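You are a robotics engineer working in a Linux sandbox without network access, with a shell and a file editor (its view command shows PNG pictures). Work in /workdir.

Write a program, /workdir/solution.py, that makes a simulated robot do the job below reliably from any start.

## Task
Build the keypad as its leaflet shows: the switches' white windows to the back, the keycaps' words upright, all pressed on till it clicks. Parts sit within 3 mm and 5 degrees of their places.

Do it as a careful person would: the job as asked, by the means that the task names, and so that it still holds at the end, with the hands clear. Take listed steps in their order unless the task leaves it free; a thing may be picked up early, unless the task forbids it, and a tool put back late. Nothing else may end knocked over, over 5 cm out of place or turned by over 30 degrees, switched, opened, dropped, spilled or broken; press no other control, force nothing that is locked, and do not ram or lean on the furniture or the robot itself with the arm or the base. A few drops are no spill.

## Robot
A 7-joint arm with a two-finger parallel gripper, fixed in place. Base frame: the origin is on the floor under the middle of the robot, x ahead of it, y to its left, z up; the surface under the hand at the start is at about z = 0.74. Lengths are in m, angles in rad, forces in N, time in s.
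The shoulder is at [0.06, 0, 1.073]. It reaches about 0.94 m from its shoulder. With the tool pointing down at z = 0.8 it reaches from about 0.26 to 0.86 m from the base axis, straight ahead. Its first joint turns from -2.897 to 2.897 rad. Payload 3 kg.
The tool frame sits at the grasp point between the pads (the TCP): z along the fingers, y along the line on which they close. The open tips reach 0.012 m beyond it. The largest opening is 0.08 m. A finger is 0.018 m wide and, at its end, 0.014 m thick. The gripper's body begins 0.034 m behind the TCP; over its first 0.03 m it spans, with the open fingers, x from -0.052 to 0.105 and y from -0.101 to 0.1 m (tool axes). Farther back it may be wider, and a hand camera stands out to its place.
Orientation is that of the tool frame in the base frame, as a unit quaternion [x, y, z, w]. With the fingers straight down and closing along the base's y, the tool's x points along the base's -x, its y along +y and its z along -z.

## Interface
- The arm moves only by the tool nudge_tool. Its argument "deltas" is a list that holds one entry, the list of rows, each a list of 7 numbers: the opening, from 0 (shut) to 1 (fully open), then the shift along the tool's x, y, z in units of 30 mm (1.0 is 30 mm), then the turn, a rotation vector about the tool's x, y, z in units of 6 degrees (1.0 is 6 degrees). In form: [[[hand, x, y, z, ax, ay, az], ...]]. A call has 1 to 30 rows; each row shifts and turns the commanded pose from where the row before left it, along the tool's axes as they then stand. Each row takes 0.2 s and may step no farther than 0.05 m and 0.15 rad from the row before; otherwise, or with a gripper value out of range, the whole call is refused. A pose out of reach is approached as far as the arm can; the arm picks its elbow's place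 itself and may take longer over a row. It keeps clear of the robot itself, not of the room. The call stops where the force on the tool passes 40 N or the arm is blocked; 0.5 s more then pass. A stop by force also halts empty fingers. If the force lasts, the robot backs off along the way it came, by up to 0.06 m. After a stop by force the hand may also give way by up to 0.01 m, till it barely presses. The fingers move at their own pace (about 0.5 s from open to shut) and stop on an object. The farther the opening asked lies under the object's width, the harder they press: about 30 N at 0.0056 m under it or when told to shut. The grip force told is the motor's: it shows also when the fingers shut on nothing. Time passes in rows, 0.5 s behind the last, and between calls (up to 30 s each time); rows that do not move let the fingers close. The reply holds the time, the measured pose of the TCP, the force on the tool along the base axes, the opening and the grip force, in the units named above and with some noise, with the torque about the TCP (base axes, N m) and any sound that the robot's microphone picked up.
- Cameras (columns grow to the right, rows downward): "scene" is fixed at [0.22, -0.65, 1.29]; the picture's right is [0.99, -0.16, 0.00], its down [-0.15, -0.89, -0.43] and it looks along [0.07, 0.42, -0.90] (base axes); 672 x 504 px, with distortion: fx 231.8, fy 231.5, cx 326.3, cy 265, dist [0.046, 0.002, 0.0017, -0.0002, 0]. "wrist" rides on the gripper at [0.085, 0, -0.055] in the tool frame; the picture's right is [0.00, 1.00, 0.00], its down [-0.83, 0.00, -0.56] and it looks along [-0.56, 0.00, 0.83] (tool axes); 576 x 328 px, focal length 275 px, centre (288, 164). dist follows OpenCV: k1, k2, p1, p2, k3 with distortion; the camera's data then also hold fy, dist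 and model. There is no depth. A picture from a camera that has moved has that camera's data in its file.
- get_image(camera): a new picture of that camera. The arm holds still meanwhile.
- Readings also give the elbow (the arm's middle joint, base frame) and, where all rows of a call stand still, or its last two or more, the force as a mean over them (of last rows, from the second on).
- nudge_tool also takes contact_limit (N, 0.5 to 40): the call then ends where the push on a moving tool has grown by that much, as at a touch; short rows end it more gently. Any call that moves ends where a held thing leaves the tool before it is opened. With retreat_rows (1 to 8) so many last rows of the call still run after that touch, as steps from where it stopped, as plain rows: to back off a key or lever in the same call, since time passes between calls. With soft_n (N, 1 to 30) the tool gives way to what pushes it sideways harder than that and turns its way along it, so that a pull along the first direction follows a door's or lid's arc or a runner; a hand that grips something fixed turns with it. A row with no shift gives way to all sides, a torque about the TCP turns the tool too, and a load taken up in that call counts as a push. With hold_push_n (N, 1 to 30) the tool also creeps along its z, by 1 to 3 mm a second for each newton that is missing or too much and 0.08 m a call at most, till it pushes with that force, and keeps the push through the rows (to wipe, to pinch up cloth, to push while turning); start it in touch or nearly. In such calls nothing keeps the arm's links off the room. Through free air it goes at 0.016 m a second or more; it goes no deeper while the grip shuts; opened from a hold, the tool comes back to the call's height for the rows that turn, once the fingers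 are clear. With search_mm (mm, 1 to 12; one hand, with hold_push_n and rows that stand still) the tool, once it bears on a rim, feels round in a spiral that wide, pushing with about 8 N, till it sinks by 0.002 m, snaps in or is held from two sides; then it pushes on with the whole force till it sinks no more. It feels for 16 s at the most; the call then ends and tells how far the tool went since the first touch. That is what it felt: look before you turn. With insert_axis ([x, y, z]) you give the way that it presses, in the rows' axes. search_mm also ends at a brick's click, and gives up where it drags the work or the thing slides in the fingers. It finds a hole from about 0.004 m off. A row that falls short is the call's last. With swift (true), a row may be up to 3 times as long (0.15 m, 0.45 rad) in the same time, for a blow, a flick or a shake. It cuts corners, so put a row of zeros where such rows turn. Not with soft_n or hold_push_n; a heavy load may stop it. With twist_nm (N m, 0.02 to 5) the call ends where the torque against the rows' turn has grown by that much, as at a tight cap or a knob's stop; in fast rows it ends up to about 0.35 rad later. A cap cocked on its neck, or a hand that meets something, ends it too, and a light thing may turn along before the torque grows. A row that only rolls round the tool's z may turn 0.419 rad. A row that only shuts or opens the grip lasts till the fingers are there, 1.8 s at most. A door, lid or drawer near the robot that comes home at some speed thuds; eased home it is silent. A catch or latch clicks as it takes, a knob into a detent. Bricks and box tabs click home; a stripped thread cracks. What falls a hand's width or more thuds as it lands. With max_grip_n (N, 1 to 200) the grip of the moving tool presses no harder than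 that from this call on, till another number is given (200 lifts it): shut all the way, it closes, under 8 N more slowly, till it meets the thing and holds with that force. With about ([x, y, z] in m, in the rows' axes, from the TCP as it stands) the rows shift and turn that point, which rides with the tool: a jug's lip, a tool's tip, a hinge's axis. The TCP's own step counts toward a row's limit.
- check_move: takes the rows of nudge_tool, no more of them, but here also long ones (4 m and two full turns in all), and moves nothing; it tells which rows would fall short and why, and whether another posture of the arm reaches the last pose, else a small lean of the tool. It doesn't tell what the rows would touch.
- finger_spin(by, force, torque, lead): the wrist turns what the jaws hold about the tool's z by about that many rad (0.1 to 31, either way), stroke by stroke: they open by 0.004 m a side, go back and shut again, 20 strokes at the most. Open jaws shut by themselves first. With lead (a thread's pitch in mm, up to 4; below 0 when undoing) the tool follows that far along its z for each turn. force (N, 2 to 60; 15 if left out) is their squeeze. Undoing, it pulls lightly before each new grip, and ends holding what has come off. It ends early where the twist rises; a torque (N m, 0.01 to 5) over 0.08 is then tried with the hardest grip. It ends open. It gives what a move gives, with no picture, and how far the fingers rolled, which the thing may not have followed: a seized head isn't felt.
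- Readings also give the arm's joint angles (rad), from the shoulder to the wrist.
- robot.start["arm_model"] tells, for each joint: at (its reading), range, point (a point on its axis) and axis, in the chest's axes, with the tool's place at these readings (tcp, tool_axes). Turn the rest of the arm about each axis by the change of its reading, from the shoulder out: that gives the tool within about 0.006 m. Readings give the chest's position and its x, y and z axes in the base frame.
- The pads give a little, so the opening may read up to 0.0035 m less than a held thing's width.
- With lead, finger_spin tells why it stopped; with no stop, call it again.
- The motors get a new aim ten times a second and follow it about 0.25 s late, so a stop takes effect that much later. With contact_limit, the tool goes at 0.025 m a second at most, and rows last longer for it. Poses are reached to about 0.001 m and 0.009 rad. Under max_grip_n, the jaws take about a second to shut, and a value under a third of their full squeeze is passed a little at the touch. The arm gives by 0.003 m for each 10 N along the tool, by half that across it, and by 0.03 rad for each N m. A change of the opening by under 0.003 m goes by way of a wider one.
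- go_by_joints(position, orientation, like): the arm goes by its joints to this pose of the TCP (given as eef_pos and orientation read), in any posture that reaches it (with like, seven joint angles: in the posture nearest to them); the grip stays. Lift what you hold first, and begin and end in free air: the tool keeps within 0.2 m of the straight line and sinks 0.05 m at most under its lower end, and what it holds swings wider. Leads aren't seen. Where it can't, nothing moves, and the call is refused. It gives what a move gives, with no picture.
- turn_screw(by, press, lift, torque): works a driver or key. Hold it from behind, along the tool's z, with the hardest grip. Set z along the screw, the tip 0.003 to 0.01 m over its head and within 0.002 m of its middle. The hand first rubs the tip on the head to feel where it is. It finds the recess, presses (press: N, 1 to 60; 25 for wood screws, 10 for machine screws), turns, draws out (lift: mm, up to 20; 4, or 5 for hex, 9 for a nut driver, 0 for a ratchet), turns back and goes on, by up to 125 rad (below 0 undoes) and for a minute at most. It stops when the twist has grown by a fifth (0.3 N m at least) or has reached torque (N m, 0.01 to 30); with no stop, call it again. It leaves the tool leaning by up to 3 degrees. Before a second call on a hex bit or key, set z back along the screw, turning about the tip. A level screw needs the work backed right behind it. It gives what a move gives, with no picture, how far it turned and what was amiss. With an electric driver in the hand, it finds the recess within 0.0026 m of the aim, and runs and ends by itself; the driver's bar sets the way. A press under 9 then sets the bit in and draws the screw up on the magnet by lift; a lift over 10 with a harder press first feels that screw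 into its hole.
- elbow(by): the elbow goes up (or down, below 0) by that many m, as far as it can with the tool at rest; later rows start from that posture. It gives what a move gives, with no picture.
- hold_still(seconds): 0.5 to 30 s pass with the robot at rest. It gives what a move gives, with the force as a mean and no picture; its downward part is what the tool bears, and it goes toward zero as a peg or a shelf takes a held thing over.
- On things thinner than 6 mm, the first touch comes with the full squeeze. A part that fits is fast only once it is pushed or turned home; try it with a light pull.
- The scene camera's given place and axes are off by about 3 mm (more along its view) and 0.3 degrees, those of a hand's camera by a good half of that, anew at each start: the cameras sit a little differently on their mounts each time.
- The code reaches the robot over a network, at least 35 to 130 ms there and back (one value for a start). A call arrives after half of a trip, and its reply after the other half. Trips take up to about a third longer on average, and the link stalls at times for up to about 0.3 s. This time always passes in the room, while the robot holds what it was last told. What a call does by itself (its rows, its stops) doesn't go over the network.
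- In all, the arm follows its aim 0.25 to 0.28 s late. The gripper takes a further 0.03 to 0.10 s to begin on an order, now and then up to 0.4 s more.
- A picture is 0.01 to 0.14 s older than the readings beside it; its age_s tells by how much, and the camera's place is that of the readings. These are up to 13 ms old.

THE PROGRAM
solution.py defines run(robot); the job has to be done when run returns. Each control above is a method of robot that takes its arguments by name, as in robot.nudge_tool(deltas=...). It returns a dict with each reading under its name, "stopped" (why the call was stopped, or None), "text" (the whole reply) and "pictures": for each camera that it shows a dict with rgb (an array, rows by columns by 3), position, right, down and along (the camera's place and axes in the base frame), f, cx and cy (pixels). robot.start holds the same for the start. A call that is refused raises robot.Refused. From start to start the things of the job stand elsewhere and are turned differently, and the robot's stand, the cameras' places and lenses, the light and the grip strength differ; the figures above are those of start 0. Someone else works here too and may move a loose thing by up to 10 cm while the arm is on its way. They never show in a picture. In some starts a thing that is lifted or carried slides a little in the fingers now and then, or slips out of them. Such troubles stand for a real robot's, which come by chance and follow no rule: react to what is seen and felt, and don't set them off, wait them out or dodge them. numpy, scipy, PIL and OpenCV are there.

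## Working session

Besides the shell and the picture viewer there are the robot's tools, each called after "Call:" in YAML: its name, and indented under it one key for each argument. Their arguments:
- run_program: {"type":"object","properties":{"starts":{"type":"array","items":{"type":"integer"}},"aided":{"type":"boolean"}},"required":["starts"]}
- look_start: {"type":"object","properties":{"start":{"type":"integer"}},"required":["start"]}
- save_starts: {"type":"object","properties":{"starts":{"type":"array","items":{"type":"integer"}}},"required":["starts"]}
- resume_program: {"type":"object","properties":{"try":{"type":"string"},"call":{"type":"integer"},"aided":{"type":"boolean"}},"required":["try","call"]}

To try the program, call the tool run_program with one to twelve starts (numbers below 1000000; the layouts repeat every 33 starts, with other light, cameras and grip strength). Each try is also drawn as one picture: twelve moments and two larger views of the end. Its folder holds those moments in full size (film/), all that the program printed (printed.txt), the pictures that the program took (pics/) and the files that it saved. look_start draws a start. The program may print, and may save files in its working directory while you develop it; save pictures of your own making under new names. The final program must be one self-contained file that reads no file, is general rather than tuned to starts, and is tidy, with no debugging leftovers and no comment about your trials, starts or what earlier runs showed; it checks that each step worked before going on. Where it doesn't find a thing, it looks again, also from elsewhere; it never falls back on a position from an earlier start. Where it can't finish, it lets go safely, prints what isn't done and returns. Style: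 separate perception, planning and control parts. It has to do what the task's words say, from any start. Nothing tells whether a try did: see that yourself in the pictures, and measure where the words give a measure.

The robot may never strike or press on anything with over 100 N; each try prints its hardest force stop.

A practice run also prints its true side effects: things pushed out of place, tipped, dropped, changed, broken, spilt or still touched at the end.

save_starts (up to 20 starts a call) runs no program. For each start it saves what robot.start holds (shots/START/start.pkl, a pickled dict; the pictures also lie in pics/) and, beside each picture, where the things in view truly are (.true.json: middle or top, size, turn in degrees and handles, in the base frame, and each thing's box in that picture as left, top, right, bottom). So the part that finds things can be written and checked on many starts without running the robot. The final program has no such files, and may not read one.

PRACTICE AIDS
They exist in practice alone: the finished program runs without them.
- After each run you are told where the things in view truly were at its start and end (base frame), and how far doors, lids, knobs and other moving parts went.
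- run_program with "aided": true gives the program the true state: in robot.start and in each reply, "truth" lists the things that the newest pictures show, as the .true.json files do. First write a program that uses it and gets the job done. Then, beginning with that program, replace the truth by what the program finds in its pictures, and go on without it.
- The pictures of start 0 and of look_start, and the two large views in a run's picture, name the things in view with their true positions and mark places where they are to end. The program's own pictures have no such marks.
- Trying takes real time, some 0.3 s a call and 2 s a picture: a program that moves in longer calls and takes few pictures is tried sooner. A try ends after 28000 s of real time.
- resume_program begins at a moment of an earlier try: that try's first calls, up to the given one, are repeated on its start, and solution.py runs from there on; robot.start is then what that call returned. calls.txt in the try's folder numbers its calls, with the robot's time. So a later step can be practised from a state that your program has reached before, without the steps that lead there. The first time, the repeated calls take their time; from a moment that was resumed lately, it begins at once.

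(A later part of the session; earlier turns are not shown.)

Call:
run_program:
  starts: [113,116,118,121,125,126,127,128,129,130,131]

```text
start 113: the program ran to its end; ended at 1827 s after 968 calls; force stops 0; side effects: none; picture: runs/097_start113/film.png
truly, at the start (base frame, m): keypad board middle [0.582, 0.504, 0.765], turned 83.0 degrees; switch plate middle [0.61, 0.534, 0.754], turned -45.0 degrees; key switch middle [0.511, 0.581, 0.749], turned 20.0 degrees; red keycap middle [0.839, 0.391, 0.745], turned 77.0 degrees; key switch middle [0.234, 0.552, 0.749], turned 111.0 degrees; green keycap middle [0.368, 0.312, 0.745], turned -26.0 degrees; key switch middle [0.68, 0.419, 0.749], turned 13.0 degrees; yellow keycap middle [0.741, 0.373, 0.745], turned 177.0 degrees; key switch middle [0.38, 0.495, 0.755], turned 84.0 degrees; blue keycap middle [0.392, 0.267, 0.745], turned -3.0 degrees; key switch middle [0.443, 0.664, 0.755], turned 108.0 degrees; white keycap middle [0.641, 0.274, 0.751], turned 89.0 degrees; key switch middle [0.509, 0.685, 0.749], turned -91.0 degrees; purple keycap middle [0.35, 0.378, 0.745], turned -13.0 degrees; key switch middle [0.303, 0.445, 0.749], turned -69.0 degrees; orange keycap middle [0.476, 0.197, 0.745], turned 31.0 degrees
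truly, at the end (base frame, m): keypad board middle [0.472, 0.396, 0.769], turned -47.0 degrees; switch plate middle [0.472, 0.395, 0.764], turned -47.0 degrees; red keycap middle [0.423, 0.424, 0.779], turned -47.0 degrees; green keycap middle [0.438, 0.408, 0.779], turned -47.0 degrees; yellow keycap middle [0.453, 0.392, 0.779], turned -47.0 degrees; blue keycap middle [0.468, 0.376, 0.779], turned -47.0 degrees; white keycap middle [0.454, 0.438, 0.779], turned -47.0 degrees; purple keycap middle [0.469, 0.422, 0.779], turned -47.0 degrees; orange keycap middle [0.484, 0.405, 0.779], turned -47.0 degrees; knurled knob middle [0.491, 0.351, 0.779], turned -169.0 degrees; knurled knob middle [0.515, 0.373, 0.779], turned -123.0 degrees; keypad base middle [0.472, 0.395, 0.756], turned -47.0 degrees; plate rest middle [0.58, 0.502, 0.747], turned -45.0 degrees; switch rack middle [0.392, 0.576, 0.746], turned -45.0 degrees; keycap board middle [0.647, 0.286, 0.743], turned -45.0 degrees; keypad leaflet middle [0.727, 0.65, 0.873], turned -45.0 degrees
The keypad is built.

start 116: the program ran to its end; ended at 1973 s after 1022 calls; force stops 0; side effects: none; picture: runs/097_start116/film.png
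truly, at the start (base frame, m): keypad board middle [0.754, -0.058, 0.765], turned 13.0 degrees; switch plate middle [0.81, -0.126, 0.754], turned -103.0 degrees; key switch middle [0.744, 0.197, 0.749], turned 60.0 degrees; red keycap middle [0.81, -0.298, 0.745], turned -145.0 degrees; key switch middle [0.753, 0.071, 0.755], turned 53.0 degrees; green keycap middle [0.504, -0.196, 0.745], turned 82.0 degrees; key switch middle [0.458, -0.202, 0.749], turned -130.0 degrees; yellow keycap middle [0.769, -0.37, 0.745], turned -41.0 degrees; key switch middle [0.525, -0.101, 0.749], turned 167.0 degrees; blue keycap middle [0.748, -0.317, 0.75], turned -80.0 degrees; key switch middle [0.535, 0.123, 0.749], turned -2.0 degrees; white keycap middle [0.634, -0.216, 0.745], turned 67.0 degrees; key switch middle [0.658, 0.153, 0.755], turned -68.0 degrees; purple keycap middle [0.518, -0.278, 0.745], turned -11.0 degrees; key switch middle [0.628, 0.209, 0.749], turned 16.0 degrees; orange keycap middle [0.444, -0.063, 0.745], turned -36.0 degrees
truly, at the end (base frame, m): keypad board middle [0.611, -0.105, 0.769], turned -91.0 degrees; switch plate middle [0.611, -0.104, 0.764], turned -91.0 degrees; red keycap middle [0.596, -0.05, 0.779], turned -93.0 degrees; green keycap middle [0.595, -0.072, 0.779], turned -91.0 degrees; yellow keycap middle [0.595, -0.094, 0.779], turned -91.0 degrees; blue keycap middle [0.595, -0.116, 0.779], turned -91.0 degrees; white keycap middle [0.627, -0.062, 0.779], turned -91.0 degrees; purple keycap middle [0.627, -0.084, 0.779], turned -91.0 degrees; orange keycap middle [0.627, -0.106, 0.779], turned -91.0 degrees; knurled knob middle [0.595, -0.15, 0.779], turned -136.0 degrees; knurled knob middle [0.627, -0.151, 0.779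], turned 8.0 degrees; keypad base middle [0.611, -0.104, 0.756], turned -91.0 degrees; plate rest middle [0.767, -0.117, 0.747], turned -103.0 degrees; keycap board middle [0.66, -0.305, 0.743], turned -90.0 degrees; switch rack middle [0.712, 0.095, 0.746], turned -99.0 degrees; keypad leaflet middle [0.974, -0.105, 0.873], turned -90.0 degrees
Trouble: the fingers met something beside the white keycap.
Trouble: the arm was stopped on its way.
The keypad is built.

start 118: the program ran to its end; ended at 2394 s after 1126 calls; force stops 0; side effects: none; picture: runs/097_start118/film.png
truly, at the start (base frame, m): keypad board middle [0.699, 0.142, 0.765], turned -50.0 degrees; switch plate middle [0.759, 0.096, 0.754], turned -90.0 degrees; key switch middle [0.417, 0.228, 0.749], turned 7.0 degrees; red keycap middle [0.489, 0.029, 0.745], turned 58.0 degrees; key switch middle [0.392, 0.126, 0.749], turned -148.0 degrees; green keycap middle [0.813, -0.055, 0.745], turned 166.0 degrees; key switch middle [0.478, 0.282, 0.748], turned -68.0 degrees; yellow keycap middle [0.547, -0.162, 0.751], turned -180.0 degrees; key switch middle [0.65, 0.377, 0.749], turned 71.0 degrees; blue keycap middle [0.772, -0.061, 0.745], turned 106.0 degrees; key switch middle [0.443, 0.103, 0.749], turned -82.0 degrees; white keycap middle [0.875, -0.05, 0.745], turned -96.0 degrees; key switch middle [0.48, 0.142, 0.749], turned 126.0 degrees; purple keycap middle [0.594, -0.012, 0.745], turned -2.0 degrees; key switch middle [0.481, 0.331, 0.749], turned -67.0 degrees; orange keycap middle [0.743, -0.015, 0.745], turned -110.0 degrees
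truly, at the end (base frame, m): keypad board middle [0.561, 0.095, 0.769], turned -90.0 degrees; switch plate middle [0.56, 0.094, 0.764], turned -90.0 degrees; red keycap middle [0.544, 0.148, 0.779], turned -90.0 degrees; green keycap middle [0.544, 0.126, 0.779], turned -90.0 degrees; yellow keycap middle [0.544, 0.104, 0.779], turned -90.0 degrees; blue keycap middle [0.544, 0.082, 0.779], turned -91.0 degrees; white keycap middle [0.576, 0.137, 0.779], turned -90.0 degrees; purple keycap middle [0.576, 0.115, 0.779], turned -90.0 degrees; orange keycap middle [0.576, 0.093, 0.779], turned -90.0 degrees; knurled knob middle [0.545, 0.049, 0.779], turned 1.0 degrees; knurled knob middle [0.577, 0.049, 0.779], turned 44.0 degrees; keypad base middle [0.56, 0.094, 0.756], turned -90.0 degrees; plate rest middle [0.697, 0.092, 0.747], turned -90.0 degrees; switch rack middle [0.635, 0.28, 0.746], turned -90.0 degrees; keycap board middle [0.61, -0.105, 0.743], turned -90.0 degrees; keypad leaflet middle [0.905, 0.197, 0.873], turned -89.0 degrees
Trouble: the fingers met something beside the orange keycap.
The keypad is built.

start 121: the program ran to its end; ended at 2029 s after 1016 calls; force stops 0; side effects: none; picture: runs/097_start121/film.png
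truly, at the start (base frame, m): keypad board middle [0.464, -0.017, 0.752], turned -58.0 degrees; switch plate middle [0.759, -0.204, 0.754], turned -90.0 degrees; key switch middle [0.764, -0.084, 0.749], turned 121.0 degrees; red keycap middle [0.652, -0.327, 0.75], turned -59.0 degrees; key switch middle [0.786, 0.015, 0.749], turned 91.0 degrees; green keycap middle [0.621, -0.37, 0.751], turned -116.0 degrees; key switch middle [0.598, 0.018, 0.755], turned -57.0 degrees; yellow keycap middle [0.727, -0.35, 0.745], turned -72.0 degrees; key switch middle [0.739, -0.004, 0.755], turned -119.0 degrees; blue keycap middle [0.764, -0.41, 0.745], turned 110.0 degrees; key switch middle [0.663, -0.096, 0.749], turned 76.0 degrees; white keycap middle [0.713, -0.448, 0.745], turned -22.0 degrees; key switch middle [0.55, 0.09, 0.749], turned -136.0 degrees; purple keycap middle [0.482, -0.374, 0.745], turned 18.0 degrees; key switch middle [0.666, 0.03, 0.755], turned -179.0 degrees; orange keycap middle [0.604, -0.313, 0.745], turned 25.0 degrees
truly, at the end (base frame, m): keypad board middle [0.56, -0.205, 0.769], turned -90.0 degrees; switch plate middle [0.56, -0.205, 0.764], turned -90.0 degrees; key switch middle [0.576, -0.206, 0.768], turned -90.0 degrees; red keycap middle [0.544, -0.151, 0.779], turned -90.0 degrees; green keycap middle [0.544, -0.173, 0.779], turned -89.0 degrees; key switch middle [0.544, -0.151, 0.768], turned -90.0 degrees; yellow keycap middle [0.544, -0.195, 0.779], turned -90.0 degrees; key switch middle [0.576, -0.162, 0.768], turned -89.0 degrees; blue keycap middle [0.544, -0.217, 0.779], turned -90.0 degrees; key switch middle [0.576, -0.184, 0.768], turned -90.0 degrees; white keycap middle [0.576, -0.162, 0.779], turned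 -89.0 degrees; purple keycap middle [0.576, -0.184, 0.779], turned -89.0 degrees; orange keycap middle [0.576, -0.206, 0.779], turned -89.0 degrees; knurled knob middle [0.544, -0.251, 0.779], turned 171.0 degrees; knurled knob middle [0.576, -0.251, 0.779], turned 180.0 degrees; keypad base middle [0.56, -0.205, 0.756], turned -90.0 degrees
Trouble: the arm was stopped on its way.
Trouble: the arm was stopped on its way.
The keypad is built.

start 125: the program ran to its end; ended at 1687 s after 923 calls; force stops 0; side effects: none; picture: runs/097_start125/film.png
truly, at the start (base frame, m): keypad board middle [0.572, 0.472, 0.764], turned 151.0 degrees; switch plate middle [0.681, 0.463, 0.754], turned -45.0 degrees; red keycap middle [0.698, 0.289, 0.751], turned -48.0 degrees; green keycap middle [0.527, 0.221, 0.745], turned -43.0 degrees; yellow keycap middle [0.466, 0.167, 0.745], turned -168.0 degrees; blue keycap middle [0.51, 0.265, 0.745], turned 52.0 degrees; white keycap middle [0.683, 0.092, 0.745], turned -16.0 degrees; key switch middle [0.506, 0.185, 0.749], turned 101.0 degrees; purple keycap middle [0.825, 0.303, 0.745], turned 114.0 degrees; key switch middle [0.656, 0.222, 0.755], turned -58.0 degrees; orange keycap middle [0.564, 0.202, 0.745], turned -59.0 degrees; knurled knob middle [0.793, 0.356, 0.748], turned -44.0 degrees; knurled knob middle [0.634, 0.074, 0.748], turned 140.0 degrees; copper heat sink middle [0.767, 0.082, 0.756], turned -45.0 degrees; computer module middle [0.81, 0.038, 0.757], turned -45.0 degrees; keycap board middle [0.718, 0.216, 0.743], turned -45.0 degrees
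truly, at the end (base frame, m): keypad board middle [0.542, 0.325, 0.769], turned -47.0 degrees; switch plate middle [0.542, 0.324, 0.764], turned -47.0 degrees; red keycap middle [0.493, 0.353, 0.779], turned -47.0 degrees; green keycap middle [0.508, 0.337, 0.779], turned -47.0 degrees; yellow keycap middle [0.523, 0.321, 0.779], turned -47.0 degrees; blue keycap middle [0.538, 0.304, 0.779], turned -48.0 degrees; white keycap middle [0.524, 0.366, 0.779], turned -47.0 degrees; purple keycap middle [0.539, 0.35, 0.779], turned -47.0 degrees; orange keycap middle [0.554, 0.334, 0.779], turned -47.0 degrees; knurled knob middle [0.562, 0.28, 0.779], turned -127.0 degrees; knurled knob middle [0.585, 0.302, 0.779], turned 120.0 degrees; keypad base middle [0.542, 0.324, 0.756], turned -47.0 degrees; plate rest middle [0.653, 0.433, 0.747], turned -46.0 degrees; switch rack middle [0.463, 0.506, 0.746], turned -45.0 degrees; keycap board middle [0.718, 0.216, 0.743], turned -45.0 degrees; keypad leaflet middle [0.813, 0.549, 0.873], turned -44.0 degrees
The keypad is built.

start 126: the program ran to its end; ended at 1744 s after 913 calls; force stops 0; side effects: none; picture: runs/097_start126/film.png
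truly, at the start (base frame, m): keypad board middle [0.697, -0.059, 0.762], turned 173.0 degrees; switch plate middle [0.759, -0.154, 0.754], turned -90.0 degrees; key switch middle [0.618, -0.13, 0.749], turned 98.0 degrees; red keycap middle [0.648, -0.387, 0.751], turned 25.0 degrees; key switch middle [0.399, 0.003, 0.749], turned -8.0 degrees; green keycap middle [0.437, -0.208, 0.745], turned -134.0 degrees; key switch middle [0.466, -0.031, 0.749], turned -94.0 degrees; yellow keycap middle [0.771, -0.338, 0.745], turned -85.0 degrees; key switch middle [0.444, 0.024, 0.749], turned -80.0 degrees; blue keycap middle [0.791, -0.265, 0.745], turned 97.0 degrees; key switch middle [0.728, 0.093, 0.755], turned -84.0 degrees; white keycap middle [0.684, -0.351, 0.751], turned 67.0 degrees; key switch middle [0.487, -0.251, 0.749], turned 5.0 degrees; purple keycap middle [0.801, -0.42, 0.745], turned 72.0 degrees; key switch middle [0.717, -0.307, 0.749], turned 0.0 degrees; orange keycap middle [0.456, -0.167, 0.745], turned -109.0 degrees
truly, at the end (base frame, m): keypad board middle [0.56, -0.154, 0.769], turned -91.0 degrees; switch plate middle [0.56, -0.154, 0.764], turned -91.0 degrees; red keycap middle [0.545, -0.1, 0.779], turned -91.0 degrees; green keycap middle [0.544, -0.122, 0.779], turned -90.0 degrees; yellow keycap middle [0.544, -0.144, 0.779], turned -90.0 degrees; blue keycap middle [0.544, -0.166, 0.779], turned -91.0 degrees; white keycap middle [0.576, -0.111, 0.779], turned -90.0 degrees; purple keycap middle [0.576, -0.133, 0.779], turned -90.0 degrees; orange keycap middle [0.576, -0.155, 0.779], turned -90.0 degrees; knurled knob middle [0.576, -0.2, 0.779], turned -102.0 degrees; knurled knob middle [0.544, -0.2, 0.779], turned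 99.0 degrees; keypad base middle [0.56, -0.154, 0.756], turned -90.0 degrees; plate rest middle [0.715, -0.155, 0.747], turned -90.0 degrees; switch rack middle [0.639, 0.031, 0.746], turned -80.0 degrees; keycap board middle [0.61, -0.355, 0.743], turned -90.0 degrees; keypad leaflet middle [0.919, -0.18, 0.873], turned -90.0 degrees
Trouble: the fingers met something beside the board.
Trouble: the fingers do not hold the blue keycap as they should.
The keypad is built.

start 127: the program ran to its end; ended at 1719 s after 905 calls; force stops 0; side effects: none; picture: runs/097_start127/film.png
truly, at the start (base frame, m): keypad board middle [0.696, -0.056, 0.764], turned -146.0 degrees; switch plate middle [0.752, -0.13, 0.754], turned -79.0 degrees; key switch middle [0.4, -0.179, 0.749], turned -177.0 degrees; red keycap middle [0.757, -0.36, 0.745], turned 180.0 degrees; key switch middle [0.468, -0.275, 0.749], turned -45.0 degrees; green keycap middle [0.405, -0.334, 0.745], turned 151.0 degrees; key switch middle [0.778, 0.07, 0.755], turned -104.0 degrees; yellow keycap middle [0.465, -0.157, 0.745], turned -19.0 degrees; key switch middle [0.691, 0.14, 0.749], turned 56.0 degrees; blue keycap middle [0.774, -0.286, 0.745], turned 7.0 degrees; key switch middle [0.385, -0.08, 0.749], turned -131.0 degrees; white keycap middle [0.468, -0.328, 0.745], turned -5.0 degrees; key switch middle [0.476, -0.046, 0.749], turned 153.0 degrees; purple keycap middle [0.66, -0.33, 0.751], turned 170.0 degrees; key switch middle [0.642, 0.178, 0.749], turned -94.0 degrees; orange keycap middle [0.735, -0.284, 0.745], turned 89.0 degrees
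truly, at the end (base frame, m): keypad board middle [0.563, -0.154, 0.769], turned -91.0 degrees; switch plate middle [0.563, -0.154, 0.764], turned -91.0 degrees; red keycap middle [0.548, -0.1, 0.779], turned -91.0 degrees; green keycap middle [0.548, -0.122, 0.779], turned -91.0 degrees; yellow keycap middle [0.547, -0.144, 0.779], turned -92.0 degrees; blue keycap middle [0.546, -0.166, 0.779], turned -92.0 degrees; white keycap middle [0.58, -0.112, 0.779], turned -92.0 degrees; purple keycap middle [0.579, -0.134, 0.779], turned -92.0 degrees; orange keycap middle [0.579, -0.156, 0.779], turned -92.0 degrees; knurled knob middle [0.546, -0.2, 0.779], turned 28.0 degrees; knurled knob middle [0.578, -0.2, 0.779], turned -132.0 degrees; keypad base middle [0.563, -0.154, 0.756], turned -91.0 degrees; plate rest middle [0.709, -0.139, 0.747], turned -79.0 degrees; keycap board middle [0.627, -0.346, 0.743], turned -90.0 degrees; switch rack middle [0.69, 0.031, 0.746], turned -89.0 degrees; keypad leaflet middle [0.912, -0.154, 0.873], turned -90.0 degrees
The keypad is built.

start 128: the program ran to its end; ended at 2649 s after 1330 calls; force stops 0; side effects: none; picture: runs/097_start128/film.png
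truly, at the start (base frame, m): keypad board middle [0.586, 0.076, 0.751], turned -6.0 degrees; switch plate middle [0.769, -0.213, 0.754], turned -91.0 degrees; key switch middle [0.476, -0.348, 0.749], turned -38.0 degrees; red keycap middle [0.486, -0.154, 0.745], turned -80.0 degrees; key switch middle [0.675, 0.015, 0.754], turned 0.0 degrees; green keycap middle [0.657, -0.346, 0.751], turned 130.0 degrees; key switch middle [0.55, -0.03, 0.754], turned -101.0 degrees; yellow keycap middle [0.714, -0.379, 0.749], turned 37.0 degrees; key switch middle [0.431, -0.17, 0.749], turned 19.0 degrees; blue keycap middle [0.388, -0.365, 0.745], turned 160.0 degrees; key switch middle [0.653, -0.092, 0.749], turned -77.0 degrees; white keycap middle [0.515, -0.334, 0.745], turned 44.0 degrees; key switch middle [0.63, -0.005, 0.755], turned 64.0 degrees; purple keycap middle [0.539, -0.418, 0.75], turned 154.0 degrees; key switch middle [0.742, -0.052, 0.755], turned -109.0 degrees; orange keycap middle [0.43, -0.249, 0.745], turned 44.0 degrees
truly, at the end (base frame, m): keypad board middle [0.562, -0.205, 0.769], turned -91.0 degrees; switch plate middle [0.561, -0.205, 0.764], turned -91.0 degrees; red keycap middle [0.546, -0.151, 0.779], turned -91.0 degrees; green keycap middle [0.546, -0.173, 0.779], turned -90.0 degrees; yellow keycap middle [0.545, -0.195, 0.779], turned -91.0 degrees; blue keycap middle [0.545, -0.217, 0.779], turned -91.0 degrees; white keycap middle [0.578, -0.162, 0.779], turned -91.0 degrees; purple keycap middle [0.577, -0.184, 0.779], turned -90.0 degrees; orange keycap middle [0.577, -0.206, 0.779], turned -91.0 degrees; knurled knob middle [0.577, -0.251, 0.779], turned -124.0 degrees; knurled knob middle [0.545, -0.251, 0.779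], turned -100.0 degrees; keypad base middle [0.561, -0.205, 0.756], turned -91.0 degrees; plate rest middle [0.725, -0.213, 0.747], turned -91.0 degrees; switch rack middle [0.635, -0.019, 0.746], turned -90.0 degrees; keycap board middle [0.627, -0.397, 0.743], turned -86.0 degrees; keypad leaflet middle [0.921, -0.247, 0.873], turned -90.0 degrees
Trouble: the fingers met something beside the switch.
Trouble: the arm was stopped on its way.
Trouble: the fingers met something beside the switch.
Trouble: the switch is no longer as it was seen.
Trouble: the arm was stopped on its way.
The keypad is built.

start 129: the program ran to its end; ended at 3165 s after 1442 calls; force stops 0; side effects: none; picture: runs/097_start129/film.png
truly, at the start (base frame, m): keypad board middle [0.596, 0.541, 0.767], turned 139.0 degrees; switch plate middle [0.587, 0.534, 0.754], turned -39.0 degrees; key switch middle [0.318, 0.393, 0.749], turned -111.0 degrees; red keycap middle [0.454, 0.263, 0.745], turned 83.0 degrees; key switch middle [0.45, 0.646, 0.755], turned -76.0 degrees; green keycap middle [0.526, 0.176, 0.751], turned -9.0 degrees; key switch middle [0.411, 0.693, 0.755], turned -36.0 degrees; yellow keycap middle [0.382, 0.369, 0.745], turned 86.0 degrees; key switch middle [0.33, 0.721, 0.749], turned -69.0 degrees; blue keycap middle [0.431, 0.338, 0.745], turned 61.0 degrees; key switch middle [0.752, 0.326, 0.749], turned 84.0 degrees; white keycap middle [0.601, 0.137, 0.751], turned 130.0 degrees; key switch middle [0.358, 0.449, 0.749], turned 119.0 degrees; purple keycap middle [0.638, 0.367, 0.745], turned -160.0 degrees; key switch middle [0.61, 0.342, 0.749], turned 60.0 degrees; orange keycap middle [0.569, 0.228, 0.751], turned -4.0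 degrees
truly, at the end (base frame, m): switch plate middle [0.47, 0.392, 0.764], turned -45.0 degrees; red keycap middle [0.421, 0.419, 0.779], turned -45.0 degrees; green keycap middle [0.436, 0.404, 0.779], turned -45.0 degrees; yellow keycap middle [0.452, 0.388, 0.779], turned -45.0 degrees; blue keycap middle [0.468, 0.372, 0.779], turned -45.0 degrees; white keycap middle [0.451, 0.434, 0.779], turned -44.0 degrees; purple keycap middle [0.467, 0.418, 0.779], turned -45.0 degrees; orange keycap middle [0.482, 0.403, 0.779], turned -45.0 degrees; knurled knob middle [0.492, 0.349, 0.779], turned -38.0 degrees; knurled knob middle [0.514, 0.371, 0.779], turned 73.0 degrees; keypad base middle [0.47, 0.392, 0.756], turned -45.0 degrees; plate rest middle [0.56, 0.498, 0.747], turned -39.0 degrees; keycap board middle [0.581, 0.219, 0.743], turned -42.0 degrees; switch rack middle [0.365, 0.599, 0.746], turned -37.0 degrees; keypad leaflet middle [0.727, 0.65, 0.873], turned -45.0 degrees; copper heat sink middle [0.849, 0.305, 0.756], turned -45.0 degrees
Trouble: the arm was stopped on its way.
Trouble: the arm was stopped on its way.
Trouble: the arm was stopped on its way.
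Trouble: the green keycap is no longer as it was seen.
Trouble: the arm was stopped on its way.
The keypad is built.

start 130: the program ran to its end; ended at 1861 s after 961 calls; force stops 0; side effects: none; picture: runs/097_start130/film.png
truly, at the start (base frame, m): keypad board middle [0.615, 0.519, 0.768], turned 116.0 degrees; switch plate middle [0.645, 0.498, 0.754], turned -44.0 degrees; key switch middle [0.269, 0.478, 0.749], turned -96.0 degrees; red keycap middle [0.822, 0.355, 0.745], turned -32.0 degrees; key switch middle [0.459, 0.319, 0.749], turned 50.0 degrees; green keycap middle [0.655, 0.224, 0.751], turned 86.0 degrees; key switch middle [0.367, 0.275, 0.749], turned 169.0 degrees; yellow keycap middle [0.532, 0.146, 0.745], turned -67.0 degrees; key switch middle [0.407, 0.33, 0.749], turned -131.0 degrees; blue keycap middle [0.651, 0.346, 0.751], turned 46.0 degrees; key switch middle [0.359, 0.547, 0.755], turned 60.0 degrees; white keycap middle [0.772, 0.294, 0.751], turned 157.0 degrees; key switch middle [0.398, 0.419, 0.749], turned 45.0 degrees; purple keycap middle [0.463, 0.21, 0.745], turned -24.0 degrees; key switch middle [0.539, 0.621, 0.749], turned -13.0 degrees; orange keycap middle [0.789, 0.396, 0.745], turned 108.0 degrees
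truly, at the end (base frame, m): keypad board middle [0.506, 0.358, 0.769], turned -46.0 degrees; switch plate middle [0.506, 0.358, 0.764], turned -46.0 degrees; red keycap middle [0.457, 0.386, 0.779], turned -46.0 degrees; green keycap middle [0.472, 0.37, 0.779], turned -45.0 degrees; yellow keycap middle [0.487, 0.354, 0.779], turned -46.0 degrees; blue keycap middle [0.503, 0.339, 0.779], turned -46.0 degrees; white keycap middle [0.487, 0.4, 0.779], turned -46.0 degrees; purple keycap middle [0.503, 0.385, 0.779], turned -45.0 degrees; orange keycap middle [0.518, 0.369, 0.779], turned -46.0 degrees; knurled knob middle [0.549, 0.336, 0.779], turned -18.0 degrees; knurled knob middle [0.526, 0.314, 0.779], turned -44.0 degrees; keypad base middle [0.506, 0.358, 0.756], turned -46.0 degrees; plate rest middle [0.615, 0.467, 0.747], turned -45.0 degrees; switch rack middle [0.428, 0.541, 0.746], turned -45.0 degrees; keycap board middle [0.687, 0.28, 0.743], turned -39.0 degrees; keypad leaflet middle [0.763, 0.614, 0.873], turned -45.0 degrees
Trouble: the fingers do not hold the plate as they should.
Trouble: the plate is no longer as it was seen.
The keypad is built.

start 131: the program ran to its end; ended at 2386 s after 1232 calls; force stops 0; side effects: none; picture: runs/097_start131/film.png
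truly, at the start (base frame, m): keypad board middle [0.732, -0.232, 0.765], turned -54.0 degrees; switch plate middle [0.76, -0.205, 0.754], turned -92.0 degrees; key switch middle [0.555, -0.347, 0.755], turned -13.0 degrees; red keycap middle [0.733, -0.339, 0.745], turned -82.0 degrees; key switch middle [0.727, -0.097, 0.749], turned 119.0 degrees; green keycap middle [0.435, -0.461, 0.745], turned -156.0 degrees; key switch middle [0.558, -0.04, 0.748], turned -6.0 degrees; yellow keycap middle [0.612, -0.31, 0.745], turned 180.0 degrees; key switch middle [0.697, -0.031, 0.755], turned -169.0 degrees; blue keycap middle [0.416, -0.224, 0.745], turned -90.0 degrees; key switch middle [0.76, 0.023, 0.755], turned 105.0 degrees; white keycap middle [0.649, -0.346, 0.751], turned -85.0 degrees; key switch middle [0.429, -0.061, 0.749], turned -1.0 degrees; purple keycap middle [0.778, -0.455, 0.745], turned 131.0 degrees; key switch middle [0.515, 0.082, 0.749], turned 52.0 degrees; orange keycap middle [0.49, -0.134, 0.745], turned 179.0 degrees
truly, at the end (base frame, m): keypad board middle [0.564, -0.204, 0.769], turned -92.0 degrees; switch plate middle [0.564, -0.204, 0.764], turned -92.0 degrees; red keycap middle [0.55, -0.149, 0.779], turned -95.0 degrees; green keycap middle [0.549, -0.171, 0.779], turned -92.0 degrees; key switch middle [0.581, -0.183, 0.768], turned -93.0 degrees; yellow keycap middle [0.548, -0.193, 0.779], turned -92.0 degrees; key switch middle [0.55, -0.149, 0.768], turned -93.0 degrees; blue keycap middle [0.547, -0.215, 0.779], turned -93.0 degrees; white keycap middle [0.582, -0.161, 0.779], turned -93.0 degrees; key switch middle [0.58, -0.205, 0.768], turned -93.0 degrees; purple keycap middle [0.581, -0.183, 0.779], turned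 -93.0 degrees; key switch middle [0.582, -0.161, 0.768], turned -92.0 degrees; orange keycap middle [0.58, -0.205, 0.779], turned -93.0 degrees; knurled knob middle [0.579, -0.25, 0.779], turned 25.0 degrees; knurled knob middle [0.547, -0.249, 0.779], turned 74.0 degrees; keypad base middle [0.564, -0.204, 0.756], turned -92.0 degrees
Trouble: the arm was stopped on its way.
Trouble: the fingers met something beside the plate.
Trouble: the orange keycap is no longer as it was seen.
The keypad is built.
```

```bash
cd /workdir && tail -n 5 /tmp/mon.txt; sort -k6 -n /tmp/mon.txt | tail -n 2; pgrep -af mon | head; cat dev/build.sh; ls; ls runs 2>/dev/null | tail -n 15; df -h /workdir | tail -n 1
```

```text
433 [kdamond.0]
cd /workdir; cat src/*.py > solution.py; [ "$1" = final ] || cat dev/trace.py >> solution.py
python -m py_compile solution.py && rm -rf __pycache__ && wc -l solution.py
bak
dev
joints.txt
log.txt
pics
runs
shots
solution.py
src
start0
095_start121
095_start122
095_start124
096_start19
097_start113
097_start116
097_start118
097_start121
097_start125
097_start126
097_start127
097_start128
097_start129
097_start130
097_start131
/dev/vda        252G  4.1G   78G   6% /tail: cannot open '/tmp/mon.txt' for reading: No such file or directory
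sort: cannot read: /tmp/mon.txt: No such file or directory
```

```bash
cd /workdir && diff -r src bak/src_097 && echo same; sh dev/build.sh final; python3 -c "import ast;ast.parse(open('solution.py').read());print('ok')"; wc -l solution.py; grep -n -i -E "trace|debug|open\(|imwrite|pickle|truth|start [0-9]|trial|TODO" solution.py | head -20
```

```text
same
2043 solution.py
ok
2043 solution.py
627:    camera, mount, trials = views[0].camera, views[0].camera.mount, []
631:        trials.append((fit, camera.mount))
632:    fit, camera.mount = max(trials, key=lambda trial: trial[0].score)
694:        trial = frame @ turned(Z * yaw)
695:        grid = level_grid(trial, (-0.36, 0.36), (0.13, 0.4), 2 * MM)
698:        best = max(best, (match, pose_of(grid[row + 8, column + 120], trial[:3, :3])), key=lambda pair: pair[0])
848:        trials = poses[:, None] @ moves
849:        scores = agreement(kind, trials.reshape(-1, 4, 4), views).reshape(-1, tries)
850:        poses = trials[np.arange(len(poses)), scores.argmax(1)]
```

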